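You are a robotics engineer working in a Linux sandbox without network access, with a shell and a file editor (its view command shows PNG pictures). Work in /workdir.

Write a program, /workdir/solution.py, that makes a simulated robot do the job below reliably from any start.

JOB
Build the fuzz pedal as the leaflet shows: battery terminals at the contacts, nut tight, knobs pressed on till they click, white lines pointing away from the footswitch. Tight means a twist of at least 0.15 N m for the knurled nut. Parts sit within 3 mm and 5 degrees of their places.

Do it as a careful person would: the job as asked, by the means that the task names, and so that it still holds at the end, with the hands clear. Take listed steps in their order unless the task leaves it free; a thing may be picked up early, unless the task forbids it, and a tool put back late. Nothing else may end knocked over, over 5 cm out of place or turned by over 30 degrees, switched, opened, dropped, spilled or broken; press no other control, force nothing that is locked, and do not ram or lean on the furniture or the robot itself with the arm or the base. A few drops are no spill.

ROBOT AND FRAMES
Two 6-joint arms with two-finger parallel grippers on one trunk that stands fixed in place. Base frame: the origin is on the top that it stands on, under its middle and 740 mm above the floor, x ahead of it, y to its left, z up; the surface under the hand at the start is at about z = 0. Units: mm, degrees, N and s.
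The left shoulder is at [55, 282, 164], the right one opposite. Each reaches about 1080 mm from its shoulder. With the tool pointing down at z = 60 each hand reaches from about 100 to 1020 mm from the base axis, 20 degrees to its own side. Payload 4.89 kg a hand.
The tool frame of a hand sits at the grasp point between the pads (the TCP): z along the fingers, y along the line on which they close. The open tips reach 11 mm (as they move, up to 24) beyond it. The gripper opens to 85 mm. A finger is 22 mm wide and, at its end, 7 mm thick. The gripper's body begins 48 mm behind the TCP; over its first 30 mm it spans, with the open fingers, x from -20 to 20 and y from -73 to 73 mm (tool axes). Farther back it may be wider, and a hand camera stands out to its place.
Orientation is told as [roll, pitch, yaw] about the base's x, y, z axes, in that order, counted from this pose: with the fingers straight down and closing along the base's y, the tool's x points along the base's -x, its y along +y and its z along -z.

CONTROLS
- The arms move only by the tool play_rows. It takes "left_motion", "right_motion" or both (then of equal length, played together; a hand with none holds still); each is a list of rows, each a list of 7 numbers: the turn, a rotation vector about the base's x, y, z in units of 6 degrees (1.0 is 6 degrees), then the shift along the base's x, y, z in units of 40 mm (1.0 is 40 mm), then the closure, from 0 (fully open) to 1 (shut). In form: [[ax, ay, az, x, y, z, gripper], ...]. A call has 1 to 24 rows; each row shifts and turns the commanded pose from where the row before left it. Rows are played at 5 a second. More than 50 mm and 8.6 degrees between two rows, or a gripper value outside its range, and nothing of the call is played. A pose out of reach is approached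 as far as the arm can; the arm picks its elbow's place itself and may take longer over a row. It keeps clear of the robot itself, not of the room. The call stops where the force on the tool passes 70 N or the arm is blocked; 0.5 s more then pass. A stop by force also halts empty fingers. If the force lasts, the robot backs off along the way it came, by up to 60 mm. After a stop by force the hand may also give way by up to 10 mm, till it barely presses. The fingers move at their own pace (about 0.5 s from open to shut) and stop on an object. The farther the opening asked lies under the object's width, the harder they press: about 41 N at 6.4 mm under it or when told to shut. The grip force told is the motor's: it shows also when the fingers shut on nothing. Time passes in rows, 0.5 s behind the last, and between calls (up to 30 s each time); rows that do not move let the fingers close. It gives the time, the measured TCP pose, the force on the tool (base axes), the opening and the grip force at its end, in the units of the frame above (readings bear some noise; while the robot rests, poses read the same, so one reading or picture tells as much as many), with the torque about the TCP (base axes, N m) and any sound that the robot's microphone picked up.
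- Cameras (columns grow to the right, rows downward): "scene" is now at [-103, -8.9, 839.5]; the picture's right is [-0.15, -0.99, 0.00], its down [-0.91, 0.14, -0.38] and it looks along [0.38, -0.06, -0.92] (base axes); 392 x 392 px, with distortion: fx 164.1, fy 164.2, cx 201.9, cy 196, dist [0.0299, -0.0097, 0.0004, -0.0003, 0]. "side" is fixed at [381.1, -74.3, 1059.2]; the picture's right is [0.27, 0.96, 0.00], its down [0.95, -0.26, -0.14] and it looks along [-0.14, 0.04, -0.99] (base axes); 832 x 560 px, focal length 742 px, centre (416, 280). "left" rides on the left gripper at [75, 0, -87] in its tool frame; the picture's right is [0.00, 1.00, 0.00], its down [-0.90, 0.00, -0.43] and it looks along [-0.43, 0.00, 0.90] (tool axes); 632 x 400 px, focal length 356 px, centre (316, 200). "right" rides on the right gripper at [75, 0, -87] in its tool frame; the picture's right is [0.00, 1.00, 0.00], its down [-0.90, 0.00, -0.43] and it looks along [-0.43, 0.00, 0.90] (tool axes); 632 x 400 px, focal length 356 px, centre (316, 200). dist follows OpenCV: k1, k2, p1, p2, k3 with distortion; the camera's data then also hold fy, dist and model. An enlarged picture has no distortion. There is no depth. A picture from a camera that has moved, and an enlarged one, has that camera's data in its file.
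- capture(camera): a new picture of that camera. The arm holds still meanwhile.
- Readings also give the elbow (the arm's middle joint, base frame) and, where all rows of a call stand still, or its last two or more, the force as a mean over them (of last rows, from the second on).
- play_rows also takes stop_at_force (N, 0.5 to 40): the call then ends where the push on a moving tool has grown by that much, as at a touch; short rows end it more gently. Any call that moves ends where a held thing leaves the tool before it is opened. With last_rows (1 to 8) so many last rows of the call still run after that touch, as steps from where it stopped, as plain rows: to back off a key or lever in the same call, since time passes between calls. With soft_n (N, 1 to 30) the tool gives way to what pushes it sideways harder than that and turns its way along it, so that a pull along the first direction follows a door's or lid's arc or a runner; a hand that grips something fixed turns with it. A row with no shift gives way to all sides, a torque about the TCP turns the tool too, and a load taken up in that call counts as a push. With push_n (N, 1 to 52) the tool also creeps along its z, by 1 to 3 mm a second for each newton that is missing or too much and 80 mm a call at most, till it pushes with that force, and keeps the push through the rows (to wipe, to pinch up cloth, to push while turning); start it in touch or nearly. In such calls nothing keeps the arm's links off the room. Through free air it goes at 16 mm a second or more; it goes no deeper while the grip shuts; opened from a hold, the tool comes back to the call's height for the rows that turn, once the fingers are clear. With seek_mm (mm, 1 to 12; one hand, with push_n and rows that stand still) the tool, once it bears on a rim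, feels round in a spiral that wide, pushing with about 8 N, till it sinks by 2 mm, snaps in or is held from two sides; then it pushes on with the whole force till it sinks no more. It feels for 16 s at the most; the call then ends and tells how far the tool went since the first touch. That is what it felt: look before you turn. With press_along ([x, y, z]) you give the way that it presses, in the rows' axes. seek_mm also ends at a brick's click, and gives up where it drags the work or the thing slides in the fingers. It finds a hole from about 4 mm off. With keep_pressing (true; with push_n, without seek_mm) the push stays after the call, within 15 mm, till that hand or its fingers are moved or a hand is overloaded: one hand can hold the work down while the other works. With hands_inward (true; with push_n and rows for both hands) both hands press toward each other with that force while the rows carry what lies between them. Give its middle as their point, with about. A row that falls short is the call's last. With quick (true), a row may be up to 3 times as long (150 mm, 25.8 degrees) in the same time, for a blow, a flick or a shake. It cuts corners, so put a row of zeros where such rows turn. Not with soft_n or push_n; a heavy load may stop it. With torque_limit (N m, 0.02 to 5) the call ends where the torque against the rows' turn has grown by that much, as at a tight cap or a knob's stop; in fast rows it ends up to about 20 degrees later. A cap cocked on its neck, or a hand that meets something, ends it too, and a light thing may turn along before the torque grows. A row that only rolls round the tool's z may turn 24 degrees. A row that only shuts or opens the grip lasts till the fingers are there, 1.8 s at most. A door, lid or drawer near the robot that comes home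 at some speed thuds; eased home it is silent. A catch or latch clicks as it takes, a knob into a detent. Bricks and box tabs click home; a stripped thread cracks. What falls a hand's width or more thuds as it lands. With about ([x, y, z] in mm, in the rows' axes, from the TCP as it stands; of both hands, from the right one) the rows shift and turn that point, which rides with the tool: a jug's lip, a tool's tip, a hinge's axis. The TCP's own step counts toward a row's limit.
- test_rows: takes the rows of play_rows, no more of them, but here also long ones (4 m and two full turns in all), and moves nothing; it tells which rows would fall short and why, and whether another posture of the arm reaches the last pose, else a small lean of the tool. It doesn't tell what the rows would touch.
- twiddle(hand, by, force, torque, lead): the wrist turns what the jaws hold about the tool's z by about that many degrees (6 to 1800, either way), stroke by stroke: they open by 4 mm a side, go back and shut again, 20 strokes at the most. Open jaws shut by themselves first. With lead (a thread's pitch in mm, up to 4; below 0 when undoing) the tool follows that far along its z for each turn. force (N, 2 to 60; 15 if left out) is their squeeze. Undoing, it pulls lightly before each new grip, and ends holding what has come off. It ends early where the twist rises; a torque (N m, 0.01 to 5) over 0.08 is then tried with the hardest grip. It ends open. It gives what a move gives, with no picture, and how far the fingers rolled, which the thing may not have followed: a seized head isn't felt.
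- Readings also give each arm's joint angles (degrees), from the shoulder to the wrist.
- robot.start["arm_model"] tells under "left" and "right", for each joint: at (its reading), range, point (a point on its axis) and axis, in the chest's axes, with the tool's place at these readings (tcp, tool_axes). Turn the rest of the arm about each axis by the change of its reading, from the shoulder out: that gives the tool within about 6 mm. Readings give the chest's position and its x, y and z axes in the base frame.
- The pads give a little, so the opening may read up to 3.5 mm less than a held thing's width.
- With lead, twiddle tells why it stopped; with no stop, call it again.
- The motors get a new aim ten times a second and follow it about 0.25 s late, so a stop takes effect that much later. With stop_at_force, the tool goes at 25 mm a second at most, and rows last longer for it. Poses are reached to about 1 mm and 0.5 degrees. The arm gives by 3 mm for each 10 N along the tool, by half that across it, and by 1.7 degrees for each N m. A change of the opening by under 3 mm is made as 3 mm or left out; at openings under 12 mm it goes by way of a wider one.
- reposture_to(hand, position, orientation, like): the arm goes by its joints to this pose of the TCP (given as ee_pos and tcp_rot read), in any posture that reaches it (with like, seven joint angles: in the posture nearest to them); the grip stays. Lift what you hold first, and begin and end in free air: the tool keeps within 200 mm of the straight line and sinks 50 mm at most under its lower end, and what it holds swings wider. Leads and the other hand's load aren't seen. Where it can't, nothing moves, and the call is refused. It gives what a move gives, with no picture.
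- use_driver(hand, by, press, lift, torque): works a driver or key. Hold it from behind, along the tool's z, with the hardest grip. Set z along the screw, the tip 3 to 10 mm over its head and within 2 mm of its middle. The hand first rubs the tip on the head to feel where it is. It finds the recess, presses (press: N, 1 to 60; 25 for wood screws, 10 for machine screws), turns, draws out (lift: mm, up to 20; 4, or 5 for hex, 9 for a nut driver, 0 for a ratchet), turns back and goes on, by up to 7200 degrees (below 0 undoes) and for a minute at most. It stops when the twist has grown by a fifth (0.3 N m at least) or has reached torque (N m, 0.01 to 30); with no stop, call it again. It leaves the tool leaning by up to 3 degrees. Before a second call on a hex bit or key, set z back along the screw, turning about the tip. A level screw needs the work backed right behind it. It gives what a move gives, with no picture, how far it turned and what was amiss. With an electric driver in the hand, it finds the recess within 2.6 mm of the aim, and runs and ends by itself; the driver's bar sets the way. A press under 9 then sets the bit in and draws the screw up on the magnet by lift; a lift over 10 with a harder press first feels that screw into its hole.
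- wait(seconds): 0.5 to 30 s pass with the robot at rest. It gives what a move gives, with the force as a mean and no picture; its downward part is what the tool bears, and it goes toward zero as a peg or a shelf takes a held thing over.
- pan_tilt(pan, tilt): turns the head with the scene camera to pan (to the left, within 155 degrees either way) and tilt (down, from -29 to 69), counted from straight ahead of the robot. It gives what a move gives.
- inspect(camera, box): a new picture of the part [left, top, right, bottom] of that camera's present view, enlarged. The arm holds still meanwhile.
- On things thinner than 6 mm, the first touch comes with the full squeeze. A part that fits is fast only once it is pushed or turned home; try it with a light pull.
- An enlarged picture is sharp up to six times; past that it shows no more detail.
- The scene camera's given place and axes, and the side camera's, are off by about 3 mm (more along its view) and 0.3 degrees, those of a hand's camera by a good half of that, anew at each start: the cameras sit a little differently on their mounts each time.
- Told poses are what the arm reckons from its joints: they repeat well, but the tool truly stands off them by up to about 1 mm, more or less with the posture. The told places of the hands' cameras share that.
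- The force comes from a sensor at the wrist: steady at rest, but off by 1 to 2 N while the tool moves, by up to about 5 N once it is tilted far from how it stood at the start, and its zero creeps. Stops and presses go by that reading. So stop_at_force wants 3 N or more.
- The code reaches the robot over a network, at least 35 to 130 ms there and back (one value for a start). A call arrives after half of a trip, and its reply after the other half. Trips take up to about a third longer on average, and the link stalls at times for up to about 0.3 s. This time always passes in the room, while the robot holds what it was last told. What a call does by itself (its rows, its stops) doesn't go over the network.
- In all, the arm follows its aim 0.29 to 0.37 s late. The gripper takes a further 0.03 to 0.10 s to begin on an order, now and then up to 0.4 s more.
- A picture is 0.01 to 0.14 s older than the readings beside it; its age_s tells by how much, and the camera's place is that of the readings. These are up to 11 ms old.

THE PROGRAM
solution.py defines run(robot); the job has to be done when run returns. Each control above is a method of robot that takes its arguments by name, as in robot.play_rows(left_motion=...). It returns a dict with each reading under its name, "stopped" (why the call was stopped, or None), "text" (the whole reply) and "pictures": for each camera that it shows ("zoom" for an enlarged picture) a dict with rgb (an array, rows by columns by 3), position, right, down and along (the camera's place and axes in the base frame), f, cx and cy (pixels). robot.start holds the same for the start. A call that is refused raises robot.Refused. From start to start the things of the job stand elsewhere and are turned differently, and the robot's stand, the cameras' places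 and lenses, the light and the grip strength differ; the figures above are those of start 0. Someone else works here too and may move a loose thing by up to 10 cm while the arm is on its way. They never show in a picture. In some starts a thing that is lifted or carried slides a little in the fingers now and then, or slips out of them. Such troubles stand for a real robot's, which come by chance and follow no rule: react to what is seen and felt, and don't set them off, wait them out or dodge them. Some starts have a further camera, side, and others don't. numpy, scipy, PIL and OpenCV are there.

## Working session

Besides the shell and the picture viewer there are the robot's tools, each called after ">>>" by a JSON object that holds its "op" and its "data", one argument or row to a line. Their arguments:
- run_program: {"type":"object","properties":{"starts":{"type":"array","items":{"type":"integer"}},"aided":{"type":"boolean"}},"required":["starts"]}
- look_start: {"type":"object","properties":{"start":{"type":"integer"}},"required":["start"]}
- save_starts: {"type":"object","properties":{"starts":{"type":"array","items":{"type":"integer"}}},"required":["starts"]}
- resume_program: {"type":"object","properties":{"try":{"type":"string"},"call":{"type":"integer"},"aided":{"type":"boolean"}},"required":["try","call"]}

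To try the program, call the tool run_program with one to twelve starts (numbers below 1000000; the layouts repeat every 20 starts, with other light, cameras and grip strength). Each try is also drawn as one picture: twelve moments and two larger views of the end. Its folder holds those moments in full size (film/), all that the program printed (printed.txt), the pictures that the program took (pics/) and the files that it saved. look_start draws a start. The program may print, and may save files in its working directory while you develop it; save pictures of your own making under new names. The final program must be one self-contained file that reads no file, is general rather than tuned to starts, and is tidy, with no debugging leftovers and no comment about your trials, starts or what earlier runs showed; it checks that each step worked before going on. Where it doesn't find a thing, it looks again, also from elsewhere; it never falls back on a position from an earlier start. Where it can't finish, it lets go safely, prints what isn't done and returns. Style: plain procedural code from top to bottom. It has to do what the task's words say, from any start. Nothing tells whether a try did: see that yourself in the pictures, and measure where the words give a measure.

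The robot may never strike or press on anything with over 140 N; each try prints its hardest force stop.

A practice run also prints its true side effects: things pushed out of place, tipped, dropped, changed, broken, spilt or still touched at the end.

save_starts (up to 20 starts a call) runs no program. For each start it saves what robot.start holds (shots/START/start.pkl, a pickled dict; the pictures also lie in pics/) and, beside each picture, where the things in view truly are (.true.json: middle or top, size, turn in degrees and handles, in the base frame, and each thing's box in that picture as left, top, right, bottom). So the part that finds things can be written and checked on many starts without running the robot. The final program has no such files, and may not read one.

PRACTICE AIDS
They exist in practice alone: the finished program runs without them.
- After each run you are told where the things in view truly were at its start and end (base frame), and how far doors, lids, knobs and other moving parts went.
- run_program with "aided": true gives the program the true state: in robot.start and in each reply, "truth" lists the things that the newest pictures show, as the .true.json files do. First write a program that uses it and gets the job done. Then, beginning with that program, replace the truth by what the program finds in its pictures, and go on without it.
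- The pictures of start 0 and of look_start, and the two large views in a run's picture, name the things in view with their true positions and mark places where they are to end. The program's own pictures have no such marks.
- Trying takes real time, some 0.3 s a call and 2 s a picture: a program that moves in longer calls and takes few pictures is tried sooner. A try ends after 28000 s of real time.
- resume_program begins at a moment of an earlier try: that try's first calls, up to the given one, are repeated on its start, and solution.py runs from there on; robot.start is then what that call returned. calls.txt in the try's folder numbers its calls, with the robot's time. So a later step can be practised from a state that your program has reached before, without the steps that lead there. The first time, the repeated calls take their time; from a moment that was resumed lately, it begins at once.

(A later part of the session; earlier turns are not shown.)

```bash
cd /workdir && sed -n 1,290p src/p5_task.py
```

```text
# ---------------------------------------------------------------------------------------------
# Picking up and putting down
# ---------------------------------------------------------------------------------------------

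# The ways to take each part: the tool's pose in the part's frame, the part's width there, and how much worse that way is.
GRIPS = {
    "battery": [(tool_pose((0, 1.8, 27.1), yaw), 26.5, 0) for yaw in (90, -90)]
               + [(tool_pose((0, 0, 31.5), yaw), 51, 9) for yaw in (0, 180)],
    "board": [(tool_pose((0, 17, 35.5), yaw), 36, 0) for yaw in (90, -90)]
             + [(tool_pose((7.5 * s, 2, 35.5), yaw - 26.57 * s), 39.5, 3) for s in (-1, 1) for yaw in (0, 180)],
    "shell": [(tool_pose((0, y, 31), yaw), 58, abs(y) / 4) for y in (0, -20, 20) for yaw in (90, -90)],
    "nut": [(tool_pose((0, 0, 25.6), yaw), 23.5, 0) for yaw in range(0, 360, 20)],
    "knob": [(tool_pose((0, 0, 30.2), yaw), 17, 0) for yaw in range(0, 360, 15)],
}
HOVER = 70.0
SMALL = ("nut", "knob")


def backed(tool, distance):
    return tool @ frame((0, 0, -distance))


def room_at(hand, part, tool, width):
    """The room for the arm and for the fingers on the way to this pose at the part."""
    return room(hand, [tool, backed(tool, 25), backed(tool, HOVER)], width, without=part)


def plans(part, goal, grips):
    """The ways to bring the part to that pose, the best first: hand, grip, the part's width and the jaws' opening.

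    A grip counts for less if one like it has been tried on this part before.
    """
    found = []
    for hand in SIDE:
        for grip, width, worse in grips:
            pick, place = part["pose"] @ grip, goal @ grip
            tried = sum(max(0.25, 1 - gap(grip, other)[1] / 90) for by, other in part["tried"] if by == hand)
            tips = apply(pick, grid(1, 1, np.diag([11, width / 2 + 7, 0])[:2]) + tip_reach(width) * UP)
            if tried > 3.5 or tilt_of(place @ DOWN) > 56 or tips[:, 2].min() < 0.5:
                continue
            arm_place, bench_place = room_at(hand, part, place, width + 6)
            if arm_place < 0 or bench_place < 0:
                continue
            for slack in (20, 12, 6):
                arm_pick, bench_pick = room_at(hand, part, pick, width + slack)
                if arm_pick < -30 or (arm_pick >= 0 and bench_pick > 3):
                    break
            if arm_pick >= 0 and bench_pick > -3:
                roll = max(abs(posture(hand, tool)["roll"]) for tool in (pick, place))
                lean = sum(tilt_of(tool @ DOWN) ** 2 for tool in (pick, place))
                merit = (min(arm_pick, arm_place, 30) / 3 + 2 * min(bench_pick, 4) + min(bench_place, 4) + slack / 4
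                         - worse - 5 * tried - max(roll - 100, 0) / 20 - lean / 500 - 6 * (hand != state["hand"]))
                found.append((merit, hand, grip, width, width + slack))
    return [plan[1:] for plan in sorted(found, key=lambda plan: -plan[0])]


def work_with(hand):
    """Makes that hand the working one: the other is folded away, and its camera is calibrated once."""
    if hand != state["hand"]:
        set_width(state["hand"], OPEN)
        if not park(state["hand"]):
            return False
        state["hand"] = hand
    if state["lens"][hand] is LENS:
        set_width(hand, OPEN)
        return any(travel(hand, tool) and calibrate(hand) for tool in OVERVIEWS[::SIDE[hand]])
    return True


def holds(hand):
    return reading(hand, "width") > 8


def let_go(hand, opening):
    """Opens the jaws. The part that they held then counts as missing."""
    if state["held"]:
        state["held"].update(in_hand=None, left_at=measured(hand)[:2, 3])
        state["held"] = None
    set_width(hand, opening)


def pick_up(hand, part, grip, width, opening):
    """Takes the part, looking again on the way down, and measures how it sits in the hand."""
    planned = part["pose"]
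    part["tried"].append((hand, grip))
    set_width(hand, opening)
    if not travel(hand, backed(planned @ grip, HOVER), then=[planned @ grip]) or not still_there(hand, part):
        return False
    if np.any(np.greater(gap(planned, part["pose"]), (6, 12))):
        return False
    aimed = part["pose"]
    if move(hand, backed(aimed @ grip, 45)) and move(hand, backed(aimed @ grip, 30), 5, stop_at_force=6):
        if not move(hand, aimed @ grip, 3, stop_at_force=6):
            move(hand, backed(state["aim"][hand], 1))
    if gap(state["aim"][hand], aimed @ grip)[0] < 5 and still_there(hand, part) and gap(aimed, part["pose"])[0] < 2.5:
        set_width(hand, 0)
        part["left_at"] = aimed[:2, 3]
        if abs(reading(hand, "width") - width) < 4.5:
            pose = examine(hand, part, [part["pose"]], leeway_of(part), grid(3, 1, LEVEL))
            if pose is not None:
                part["pose"], part["in_hand"], state["held"] = None, inv(measured(hand)) @ pose, part
                move(hand, raised(state["aim"][hand], 12), 4)
                return True
        set_width(hand, opening)
    move(hand, backed(state["aim"][hand], HOVER))
    return False


def leeway_aloft(part):
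    """How a held or mounted part may sit otherwise than thought. One picture tells no more than a small one's height."""
    return (0.1, 0.1, 3, 0.1, 0.1, 4) if part["name"] in SMALL else (1, 1, 3, 2, 2, 3)


def check_hold(hand):
    """Whether the part is still in the hand. If it has slid in the fingers, its pose there is corrected."""
    part, tool = state["held"], measured(hand)
    if not holds(hand):
        return False
    if part["name"] in SMALL:
        poses = [tool @ part["in_hand"] @ frame(yaw=yaw) for yaw in TURNS[part["name"]]]
    else:
        poses = [tool @ frame(part["in_hand"][:3, 3], turn=(0, lean, 0)) @ frame(turn=turn_of(part["in_hand"]))
                 for lean in (0, -4, 4, -8, 8)]
    pose = examine(hand, part, poses, leeway_aloft(part), grid(8, 1, [tool[:3, 2]]))
    if pose is not None and np.any(np.greater(gap(tool @ part["in_hand"], pose), (1.2, 1.5))):
        part["in_hand"] = inv(tool) @ pose
    return pose is not None


def push_down(hand, force, poses, **options):
    """Presses with that force through the poses, then eases off. It gives the readings under the push."""
    play(hand, poses, give=10, push_n=force, press_along=[0, 0, -1], **options)
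    pressed = state["reading"]
    state["aim"][hand] = raised(measured(hand), -0.4 * max(reading(hand, "contact_force")[2], 0))
    play(hand, [raised(measured(hand), 0.3)], give=10)
    return pressed


def rise(hand, height):
    """Lifts the tool off what it has touched."""
    move(hand, raised(state["aim"][hand], height), give=10)
    state["aim"][hand] = measured(hand)


def space_around(spots, without=None):
    """How far each of these places on the bench is from the nearest thing."""
    return cKDTree(np.vstack([things(without), state["leaflets"].data[::7]])[:, :2]).query(spots[:, :2])[0]


def free_spots():
    """Places on the bench that both hands reach, those with most room around them first."""
    spots = grid(90, 30, LEVEL) + (300, 0, 0)
    return spots[np.argsort(-space_around(spots))][:4]


def set_down(hand, depth):
    """Lowers the held part by that much at most, till it stands on something, and lets go of it.

    If it is not in the hand any more, or is let go leaning, it counts as missing.
    """
    part = state["held"]
    if holds(hand):
        move(hand, raised(state["aim"][hand], -depth), 2, stop_at_force=4, give=10)
    pose = measured(hand) @ part["in_hand"]
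    if holds(hand) and np.all(np.less(gap(pose, levelled(part, pose)), (6, 13))):
        part["pose"] = levelled(part, pose)
    let_go(hand, min(max(reading(hand, "width") + 16, 30), OPEN))
    rise(hand, HOVER)


def put_down(hand, goal):
    """Sets the held part down on the bench at that pose."""
    tool = goal @ inv(state["held"]["in_hand"])
    if travel(hand, raised(tool, 16), then=[tool]):
        set_down(hand, 22)


def put_aside(hand):
    """Frees the hand by setting its part down at a free spot."""
    part = state["held"]
    for spot, turn in product(free_spots(), (0, 60, -60)):
        if state["held"] and holds(hand):
            lie = levelled(part, measured(hand) @ part["in_hand"])
            put_down(hand, frame(spot, turn) @ resting(part, turn_of(lie)))
    if state["held"] and not holds(hand):
        set_down(hand, 0)


def leaning(grips):
    """The grips, also with the tool leaning about its fingertips and raised so that their lower corner stays as high."""
    found = []
    for grip, width, worse in grips:
        tips = frame((0, 0, tip_reach(width)))
        found += [(grip @ tips @ frame((0, 0, -11 * abs(np.sin(np.radians(lean)))), turn=(0, lean, 0)) @ inv(tips), width, worse)
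                  for lean in (0, -13, 13, -25, 25)]
    return found


def righting(part):
    """For a part that has fallen over: the grips across it, and how it may lie once it is turned up about their line.

    It is turned far enough to fall the rest of the way. One that lies upside down comes to lie on its side.
    """
    pose = levelled(part, part["pose"])
    axis, turns = (np.cross(pose[:3, 2], UP), [70]) if tilt_of(pose) < 135 else (pose[:3, 1], [80, -80])
    width, yaw = np.ptp(apply(pose, part["skin"]) @ axis), np.degrees(np.arctan2(-axis[0], axis[1]))
    place = (*middle_of(part, pose)[:2], 2 + tip_reach(width))
    grips = [(inv(pose) @ tool_pose(place, yaw + half), width, half / 30) for half in (0, 180)]
    return grips, [resting(part, turn_of(frame(turn=turn * axis) @ pose)) for turn in turns] + [resting(part, turn_of(pose))]


def shift_part(part, yaw):
    """Brings a part to a free spot, turned as near to that yaw as a hand can.

    One that has fallen over is turned up, and that where it lies if there is room.
    """
    grips, lies, goals = GRIPS[part["name"]], [np.eye(4)], []
    if toppled(part["pose"]):
        (grips, lies), yaw = righting(part), 0
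        here = middle_of(part, part["pose"]) * (1, 1, 0)
        if space_around(here[None], part)[0] > 45:
            goals = [frame(here) @ lie for lie in lies[:-1]]
    shallow = [(backed(grip, 0.3 * np.ptp(part["skin"][:, 2])), width, worse + 6) for grip, width, worse in grips]
    goals += [frame(spot, yaw + turn) @ lie for lie in lies for spot in free_spots() for turn in (0, 45, -45, 90, -90, 135, -135, 180)]
    for goal in goals:
        for hand, *grip in plans(part, goal, leaning(grips + shallow))[:1]:
            if work_with(hand) and pick_up(hand, part, *grip):
                put_down(hand, goal)
                put_aside(hand)
                part["tried"].clear()
            return


# ---------------------------------------------------------------------------------------------
# The pedal
# ---------------------------------------------------------------------------------------------

STEPS = [("battery", frame((0, 19, 5.6))), ("board", frame((0, 21, 24.6))), ("shell", frame((0, 0, 5.6))),
         ("nut", frame((0, SWITCH_Y, 38.6))), *[("knob", frame((x, y + 21, 41.3))) for x, y in POTS]]

# How far above its seat a part is still clear of the pedal, and how far above it comes to rest before it is fastened.
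HEIGHTS = {"battery": (14, 0), "board": (10, 0), "shell": (57, 0), "nut": (24, 5.3), "knob": (17, 0.8)}
NUT_GAP, NUT_PUSH = 18.0, 53.0


def mount(part, seat):
    """Counts the part as a piece of the pedal on that seat, or as missing if seat is None."""
    part["pose"], part["seat"] = None, seat
    solids, patch = SHAPES["chassis"], PATCHES["chassis"]
    for name in ("battery", "board", "shell", "nut", "knob"):
        for piece in state["parts"]:
            if piece["name"] == name and piece["seat"] is not None:
                if name == "shell":
                    solids = [s for s in solids if s["mid"][2] + s["half"][2] > 39]
                if name in ("board", "shell"):
                    patch = (*piece["patch"][:2], apply(piece["seat"], piece["patch"][2]))
                solids = solids + shifted(piece["solids"], piece["seat"][:3, 3])
    state["pedal"].update(solids=solids, skin=skin(solids), patch=patch)


def see_pedal(hand, tool):
    """Measures the pedal's pose with the hand turned as given, after finding it again if it has been moved."""
    for _ in range(3):
        there = locate("chassis") and travel(hand, vantage(hand, state["pedal"], tool))
        if state["pedal"]["pose"] is None or (state["held"] and not holds(hand)):
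            break
        if there and still_there(hand, state["pedal"]):
            return True
    return False


def level_lens(hand, tool):
    """Once for each hand, corrects the height of its camera, which the fingers tell poorly, by the pedal's size in a picture."""
    pedal = state["pedal"]
    if hand not in state["levelled"] and travel(hand, vantage(hand, pedal, tool)) and still_there(hand, pedal):
        pose = examine(hand, pedal, [pedal["pose"]], (3, 3, 3, 0.02, 0.02, 3))
        if pose is not None:
            state["lens"][hand] = raised(state["lens"][hand], pose[2, 3])
            state["levelled"].add(hand)
    return pedal["pose"] is not None


def confirm_pedal(hand):
    """Whether the pedal is seen in its place from close by. Its pose is refined if so."""
    pedal = state["pedal"]
    pose = examine(hand, pedal, [pedal["pose"]], (0.3, 0.3, 0.02, 0.02, 0.02, 0.3), grid(2, 1, LEVEL))
    pedal["pose"] = pedal["pose"] if pose is None else pose
    return pose is not None
```

```bash
cd /workdir && sed -n 290,540p src/p5_task.py; cat dev/hb.sh dev/sum.sh dev/brief.sh build.sh
```

```text
    return pose is not None


def put_on(hand, seat):
    """Lowers the held part onto its seat and lets go of it there. If it catches on the way, it is eased in with a soft hand.

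    A nut that slides past the start of its thread is upside down.
    """
    part, pedal = state["held"], state["pedal"]
    clear, rest = HEIGHTS[part["name"]]

    def seated_tool(miss=(0, 0)):
        return pedal["pose"] @ seat @ frame((*miss, 0)) @ inv(part["in_hand"])

    for attempt, miss in enumerate(((0, 0), (0, 0), (0.8, 0), (-0.8, 0), (0, 0.8), (0, -0.8))):
        if attempt < 2 and not (see_pedal(hand, seated_tool()) and check_hold(hand)):
            return False
        if not travel(hand, raised(seated_tool(), clear + 6), then=[seated_tool()]) or not check_hold(hand):
            return False
        if not confirm_pedal(hand) and attempt == 0:
            continue
        tool = seated_tool(miss)
        move(hand, raised(tool, clear))
        touched = not move(hand, raised(tool, -4), 1.5, stop_at_force=4, give=10)
        if touched and holds(hand) and 2.5 < measured(hand)[2, 3] - tool[2, 3] - rest < 10:
            push_down(hand, 8, [state["aim"][hand]] * 10, soft_n=1)
        above = measured(hand)[2, 3] - tool[2, 3] - rest
        if part["name"] == "nut" and holds(hand) and above < -3:
            part["in_hand"] = part["in_hand"] @ frame((0, 0, 9.2), turn=(0, 180, 0))
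            rise(hand, clear + 6)
            return False
        if not holds(hand) or (touched and above < (8 if part["name"] in SMALL else 2.5)):
            if holds(hand) and part["name"] not in SMALL:
                push_down(hand, 10, [state["aim"][hand]] * 6)
            let_go(hand, reading(hand, "width") + 8)
            rise(hand, 35)
            set_width(hand, OPEN)
            return True
        rise(hand, tool[2, 3] + clear + 6 - state["aim"][hand][2, 3])
    return False


def sits(hand, part, seat, turn_allowed):
    """Whether the part is seen to sit on that seat. It then counts as a piece of the pedal, and else as loose."""
    before = state["pedal"]["pose"]
    mount(part, seat)
    found = see_pedal(hand, state["aim"][hand])
    mount(part, None)
    if not found:
        state["pedal"]["pose"] = before
        return False
    place = state["pedal"]["pose"] @ seat
    poses = [place @ frame(yaw=yaw) for yaw in TURNS.get(part["name"], [0])]
    shifts = grid(3, 1, [UP] if part["name"] in SMALL else np.eye(3))
    part["pose"] = examine(hand, part, poses, leeway_aloft(part), shifts)
    if part["pose"] is None:
        return False
    off = inv(place) @ part["pose"]
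    if norm(off[:2, 3]) > 2.5 or abs(off[2, 3]) > 2.5 or tilt_of(off) > 4.5 or abs(yaw_of(off)) > turn_allowed:
        return False
    mount(part, seat)
    return True


def on_nut(seat, yaw, height):
    """The tool's pose with its fingertips on top of the nut, when that stands so high above its seat."""
    return tool_pose(apply(state["pedal"]["pose"] @ seat, (0, 0, height + 9.2 + tip_reach(NUT_GAP))), yaw)


def free_turn(hand, seat):
    """The yaws, in clockwise order, of the widest turn that the hand can make on the nut."""
    arm = posture(hand, on_nut(seat, 0, 0))
    widest, stretch = [], []
    for yaw in np.arange(150, -151, -10) + (arm["heading"] if arm else 0):
        clear = room(hand, [on_nut(seat, yaw, 0), on_nut(seat, yaw, 30)], NUT_GAP)[0] > 2
        stretch = stretch + [yaw] if clear else []
        widest = max(widest, stretch, key=len)
    return widest[:29]


def over_nut(hand, nut, seat, yaw, height):
    """Measures the pedal anew and brings the fingertips to just above the nut."""
    mount(nut, raised(seat, height))
    rise(hand, 25)
    set_width(hand, NUT_GAP)
    for attempt in range(3):
        if see_pedal(hand, on_nut(seat, yaw, height)) and travel(hand, on_nut(seat, yaw, 22)) and (confirm_pedal(hand) or attempt):
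            if move(hand, on_nut(seat, yaw, 18)) and move(hand, on_nut(seat, yaw, height + 3), 3, stop_at_force=4):
                return True
    return False


def run_down(hand, nut, seat, yaws):
    """Spins the nut down its thread, stroke by stroke, till it bears on the shell."""
    sweep, height = yaws[0] - yaws[-1], HEIGHTS["nut"][1]
    angles = np.linspace(0, sweep, int(sweep / 14.01) + 2)[1:]
    for stroke in range(int(4000 / sweep)):
        if stroke % 3 == 0 and not over_nut(hand, nut, seat, yaws[0], height):
            return False
        move(hand, on_nut(seat, yaws[0], height + 3))
        start = state["aim"][hand]
        pressed = push_down(hand, 23, [start] * 4 + [start @ frame(yaw=angle) for angle in angles], torque_limit=0.1)
        height = np.clip(pressed[hand + "_ee_pos"][2] - on_nut(seat, 0, 0)[2, 3], 0, HEIGHTS["nut"][1])
        rise(hand, 4)
        if pressed["stopped"] and height < 1.8:
            return True
    return False


def twist_hard(hand, seat, yaw, inward):
    """One slow stroke under a hard push. It gives the twists that the nut bore, less the friction from that push.

    The arm's own spring makes the push. It would also carry the tool outward, so the tool is drawn inward as much.
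    """
    move(hand, on_nut(seat, yaw, 3))
    depth, steady, twists = 12.0, True, []
    for _ in range(2):
        pressed = frame(depth * (0.24 * inward - UP)) @ on_nut(seat, yaw, 0)
        steady = steady and play(hand, glide(hand, state["aim"][hand], pressed, 2) + [pressed] * 2, give=30)
        depth = min(depth * NUT_PUSH / max(reading(hand, "contact_force")[2], 1), 24)
    for angles in np.split(np.arange(2, 50, 2), [12, 16, 20]):
        steady = steady and play(hand, [pressed @ frame(yaw=angle) for angle in angles], give=30)
        twists += [reading(hand, "ft_torque")[2] - 0.003 * reading(hand, "contact_force")[2]] if steady else []
    move(hand, on_nut(seat, yaw_of(measured(hand) @ DOWN), 3), 12, give=10)
    return twists


def tighten(hand, nut, seat):
    """Screws the nut down and tight with the two fingertips pressed on its top, either side of the button.

    The push holds the pedal still, and lets the fingers twist harder than a grip on the nut's rim would.
    """
    yaws = free_turn(hand, seat)
    if len(yaws) < 6 or not run_down(hand, nut, seat, yaws):
        return False
    inward = np.r_[(60, 420 * SIDE[hand]) - on_nut(seat, 0, 0)[:2, 3], 0]
    inward /= norm(inward)
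    yaw = max(yaws[:-5], key=lambda yaw: abs(frame(yaw=yaw - 20)[:3, 0] @ inward))
    good = 0
    for stroke in range(9):
        if stroke % 3 == 0:
            if not over_nut(hand, nut, seat, yaw, 0):
                return False
            set_width(hand, NUT_GAP - 4.2)
        good += max(twist_hard(hand, seat, yaw, inward), default=0) > 0.17
        if good == 2:
            break
    set_width(hand, NUT_GAP)
    rise(hand, 30)
    set_width(hand, OPEN)
    return good > 0


def press_on(hand, knob, seat):
    """Presses the knob down with the shut fingers till it clicks."""
    top = apply(state["pedal"]["pose"] @ seat, (0, 0, 16.5 + tip_reach(0)))
    above, clicks = tool_pose(top + 4 * UP, yaw_of(state["aim"][hand] @ DOWN)), state["clicks"]
    set_width(hand, 0)
    if travel(hand, raised(above, 14)) and move(hand, above, 3, stop_at_force=4):
        for force in (24, 32, 42):
            if state["clicks"] == clicks:
                push_down(hand, force, [state["aim"][hand]] * 10)
    rise(hand, 30)
    set_width(hand, OPEN)
    return state["clicks"] > clicks


def bring(name, seat):
    """One try to lay a part of that name on its seat. It gives the part that it went for, and whether that sits there."""
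    goal, grips = state["pedal"]["pose"] @ seat, GRIPS[name]
    if all(min(room_at(hand, None, goal @ grip, width + 6)) < 0 for hand in SIDE for grip, width, _ in grips):
        grips = leaning(grips)
    ways = [(part, plan) for part in locate(name) if not toppled(part["pose"]) for plan in plans(part, goal, grips)[:1]]
    if not ways:
        part = min(locate(name), key=lambda part: len(part["tried"]))
        shift_part(part, yaw_of(goal))
        return part, False
    part, (hand, grip, *jaws) = min(ways, key=lambda way: (way[0]["pose"][2, 3] < 20, way[1][0] != state["hand"],
                                                           gap(way[0]["pose"], goal)[0]))
    if not (work_with(hand) and level_lens(hand, goal @ grip) and pick_up(hand, part, grip, *jaws)):
        return part, False
    if not put_on(hand, seat):
        put_aside(hand)
        return part, False
    return part, sits(hand, part, raised(seat, HEIGHTS[name][1]), {"nut": 180, "knob": 2.5}.get(name, 4))


def available(name):
    """The parts of that name whose place is known, after a search for any that has been lost."""
    for part in missing():
        if part["name"] == name and part["left_at"] is not None:
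            hunt(state["hand"], part, OVERVIEWS)
    if not locate(name):
        hunt(state["hand"], next(part for part in missing() if part["name"] == name), OVERVIEWS + CLOSER_VIEWS)
    return known(name)


def install(name, seat):
    """Brings a part of that name onto its seat and fastens it. A try that fails is followed by a new look and another."""
    for _ in range(15):
        if state["held"] or not available(name) or not locate("chassis") or not locate(name):
            return False
        part, placed_well = bring(name, seat)
        if placed_well:
            fasten = {"nut": tighten, "knob": press_on}.get(name)
            return fasten is None or (fasten(state["hand"], part, seat)
                                      and sits(state["hand"], part, seat, 180 if name == "nut" else 5))
        if part["pose"] is None and part["left_at"] is None:
            survey(state["hand"])
    return False


def begin(robot):
    """Lifts both hands clear of the leaflets, folds the right one away and surveys the bench with the left."""
    parts = [new_part(name) for name in (*PATCHES, "knob", "knob")]
    state.update(robot=robot, reading=robot.start, optics=robot.start["pictures"], hand="right", held=None, clicks=0,
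                 parts=parts, pedal=parts[list(PATCHES).index("chassis")], clutter=np.zeros((0, 3)),
                 leaflets=cKDTree([(2000, 0, 0)]), lens=dict.fromkeys(SIDE, LENS), levelled=set(),
                 width=dict.fromkeys(SIDE, OPEN))
    state["aim"] = {hand: measured(hand) for hand in SIDE}
    for hand, tool in list(state["aim"].items()):
        move(hand, raised(tool, max(0, 345 - tool[2, 3])))
    if not work_with("left"):
        return False
    survey("left")
    return True


def finish(hand):
    """Sets down whatever is still held, and takes the hand up and away."""
    if state["held"]:
        put_aside(hand)
    if state["held"]:
        set_down(hand, state["aim"][hand][2, 3] - 20)
    if not travel(hand, ALOFT):
        rise(hand, max(0, 160 - state["aim"][hand][2, 3]))


def run(robot):
    left_to_do = list(STEPS)
    try:
        if begin(robot):
            while left_to_do and install(*left_to_do[0]):
                left_to_do.pop(0)
    except robot.Refused as refusal:
        print("The robot refused a call:", refusal)
    finish(state["hand"])
    print("Not done: " + ", ".join(name for name, _ in left_to_do) + "." if left_to_do else "The pedal is built.")
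#!/bin/bash
grep -E "####|study|> (hunt|survey|shift|pick_up|install|put_on|put_down)|FAIL|False|STOP|heard" $1/trace.txt | grep -v "in_reach\|< travel.*150.0" | sed -e 's/share //' -e 's/score //' -e 's/ n[0-9]* / /' -e 's/moved [0-9. ]* \([Fv]\)/\1/' -e 's/  */ /g' | cut -c1-135
#!/bin/bash
# summary of the troubles in traces
for d in "$@"; do echo "== $d"; grep -E "FAIL|False|shift_part|put_aside|> survey|Error|passed|twist_hard =" $d/trace.txt | cut -c1-140 | head -${N:-25}; done
#!/bin/bash
# compact trace: only best lies of the named part, exams, steps
grep -E "####|lie $2 0\.[4-9]|exam $2|> |< |STOP|heard" $1/trace.txt | sed -e 's/share //' -e 's/score //' -e 's/ n[0-9]* / /' -e 's/moved [0-9. ]* \([Fv]\)/\1/' | cut -c1-125
#!/bin/bash
cd /workdir; cat src/p[1-9]*.py "$@" > solution.py; python3 -m py_compile solution.py && wc -l solution.py
```

```bash
cd /workdir && awk '$1>=915' runs/040_start51/trace.txt | cut -c1-260 | head -70; cat dev/drop.py
```

```text
915   . r 24 push=23 pres=[0, 0, -1] torq=0.1 (209.0 2.4 72.0|-76.6 t0.3) F [-1.3, -5.2, 23.4] Tz 0.05 w 18.5 2.0  
920   . r 24 push=23 pres=[0, 0, -1] torq=0.1 (209.7 2.7 71.8|-12.3 t0.4) F [0.9, 1.4, 2.2] Tz 0.01 w 17.5 0.1 STOP row 21 (right hand): the torque grew by the amount asked; the commanded pose is now the measured one 
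927   exam chassis share 0.82 score 0.49 (198.0 38.9 0.1|16.6 t0.0) n477  moved 0.7 0.0  v052 err [-0.  -0.1  0.1] -0.4 tt0
930   exam chassis share 0.85 score 0.64 (197.9 39.3 0.1|16.5 t0.0) n306  moved 0.4 0.0  v053 err [-0.1  0.3  0.1] -0.5 tt0
932   . r 5 stop=4 (208.3 3.1 74.9|93.2 t0.2) F [0.1, 1.0, 1.5] Tz 0.01 w 17.5 0.0  
933   > twist_hard right (0.0 -38.0 38.6|0.0 t0.0) 93.15472249576159 [-0.33 -0.94  0.  ] t=1196
935    . r 10 (208.8 2.4 71.9|93.3 t0.3) F [-1.4, -1.2, 32.5] Tz 0.02 w 13.5 1.3  
936    . r 6 (208.7 2.2 71.8|93.3 t0.7) F [-2.0, 0.4, 53.2] Tz 0.04 w 14.5 2.6  
937    . r 12 (208.7 1.9 71.8|70.1 t0.6) F [-3.5, -2.0, 52.9] Tz 0.46 w 14.5 2.4  
938    . r 4 (208.6 2.0 71.8|61.9 t0.7) F [-2.1, -1.6, 52.4] Tz 0.44 w 14.9 2.6  
939    . r 4 (209.8 1.8 72.0|53.6 t0.7) F [0.8, -1.3, 52.8] Tz 0.21 w 12.5 9.1  
940    . r 4 (209.2 2.0 71.8|46.2 t0.5) F [-0.6, -2.4, 52.7] Tz 0.4 w 11.2 5.7  
941    . r 2 (208.4 3.1 74.1|46.3 t0.4) F [0.1, 1.5, 1.1] Tz 0.01 w 13.5 0.1 STOP row 2 (right hand): the held thing left the tool; the commanded pose is now the measured one 
941   < twist_hard = [0.3  0.28 0.05 0.24]
941   > twist_hard right (0.0 -38.0 38.6|0.0 t0.0) 93.15472249576159 [-0.33 -0.94  0.  ] t=1211
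943    . r 10 (209.6 2.8 71.8|93.0 t0.3) F [-0.8, -0.7, 31.3] Tz 0.01 w 13.9 0.7  
944    . r 7 (208.5 2.4 71.9|92.9 t0.4) F [-1.5, 1.3, 1.3] Tz 0.02 w 15.5 1.5 STOP row 7 (right hand): the force on the tool passed its limit at 70 N (the readings are from after the stop); the commanded pose is now the me 
945   < twist_hard = [0]
945   > twist_hard right (0.0 -38.0 38.6|0.0 t0.0) 93.15472249576159 [-0.33 -0.94  0.  ] t=1219
947    . r 10 (208.6 2.5 71.9|93.4 t0.3) F [-1.1, -0.6, 31.7] Tz 0.02 w 13.9 0.9  
948    . r 7 (208.4 2.3 71.9|93.3 t0.6) F [-4.4, 1.7, 51.7] Tz -0.01 w 13.2 5.8  
949    . r 12 (208.4 1.4 71.7|69.5 t0.4) F [-3.7, -2.3, 52.1] Tz 0.22 w 13.9 3.6  
950    . r 4 (208.2 1.3 71.7|62.1 t0.5) F [-4.5, -1.6, 53.0] Tz 0.41 w 13.9 4.2  
951    . r 4 (208.7 1.4 71.8|54.0 t0.5) F [-3.6, -2.0, 53.7] Tz 0.47 w 13.5 3.0  
952    . r 4 (209.1 1.5 71.7|46.2 t1.0) F [-2.0, 0.2, 52.5] Tz 0.4 w 13.9 3.1  
953    . r 2 (209.2 2.7 74.5|46.1 t0.2) F [-0.7, 0.3, 1.3] Tz 0.0 w 12.5 0.1 STOP row 2 (right hand): the held thing left the tool; the commanded pose is now the measured one 
953   < twist_hard = [0.06 0.25 0.31 0.24]
956  < tighten = True
956  > sits right nut (0.0 -38.0 38.6|0.0 t0.0) 180 t=1237
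959   exam chassis share 0.88 score 0.65 (197.9 38.7 0.1|16.3 t0.0) n475  moved 0.6 0.3  v054 err [-0.1 -0.3  0.1] 0.3 tt0
960   exam nut share 0.86 score 0.90 (208.6 2.0 38.8|16.3 t0.0) n125  moved 0.3 0.0  v055 err [-0.4  0.   0.3] -107.7 tt0
962 END


# ---- dev: lets parts fall in mid-carry, to practise the recovery
DROP=dict(rng=None,plan=None,armed=None)
_pick=pick_up
def pick_up(hand,part,*a):
    if DROP['rng'] is None:
        DROP['rng']=np.random.default_rng(int(np.asarray(state['robot'].start['pictures']['left']['rgb']).sum()))
        DROP['plan']=list(DROP_PLAN)
    r=_pick(hand,part,*a)
    if r and part['name'] in DROP['plan'] and tilt_of(measured(hand)@part['in_hand'])<45:
        DROP['plan'].remove(part['name']); DROP['armed']=DROP['rng'].uniform(0.6,1.05)
    return r
_call2=call
def call(control,**a):
    key=[k for k in a if 'motion' in k]
    if control=='play_rows' and DROP['armed'] and len(a[key[0]])>2:
        rows=a[key[0]]; k=max(1,min(int(DROP['armed']*len(rows))-1,len(rows)-1)); DROP['armed']=None; hand=key[0].split('_')[0]
        w=(reading(hand,'width')+10)/OPEN
        a[key[0]]=[[*r[:6],r[6] if i<k else 1-w] for i,r in enumerate(rows[:k+2])]+[[0,0,0,0,0,0,1-w]]*(k<22)
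        _call2(control,**a); log('#### dropped',state['held']['name'],'row',k,'of',len(rows))
        r=_call2(control,**{key[0]:[[0,0,0,0,0,0,1.0]]}); state['reading']=r; return dict(r,stopped='dropped')
    return _call2(control,**a)
DROP_PLAN=('battery','board','shell','nut','knob','battery','shell','nut','knob','knob')
```

```bash
cd /workdir && cp -r src src_v6 && ./build.sh dev/trace.py
```

```text
1667 solution.py
```

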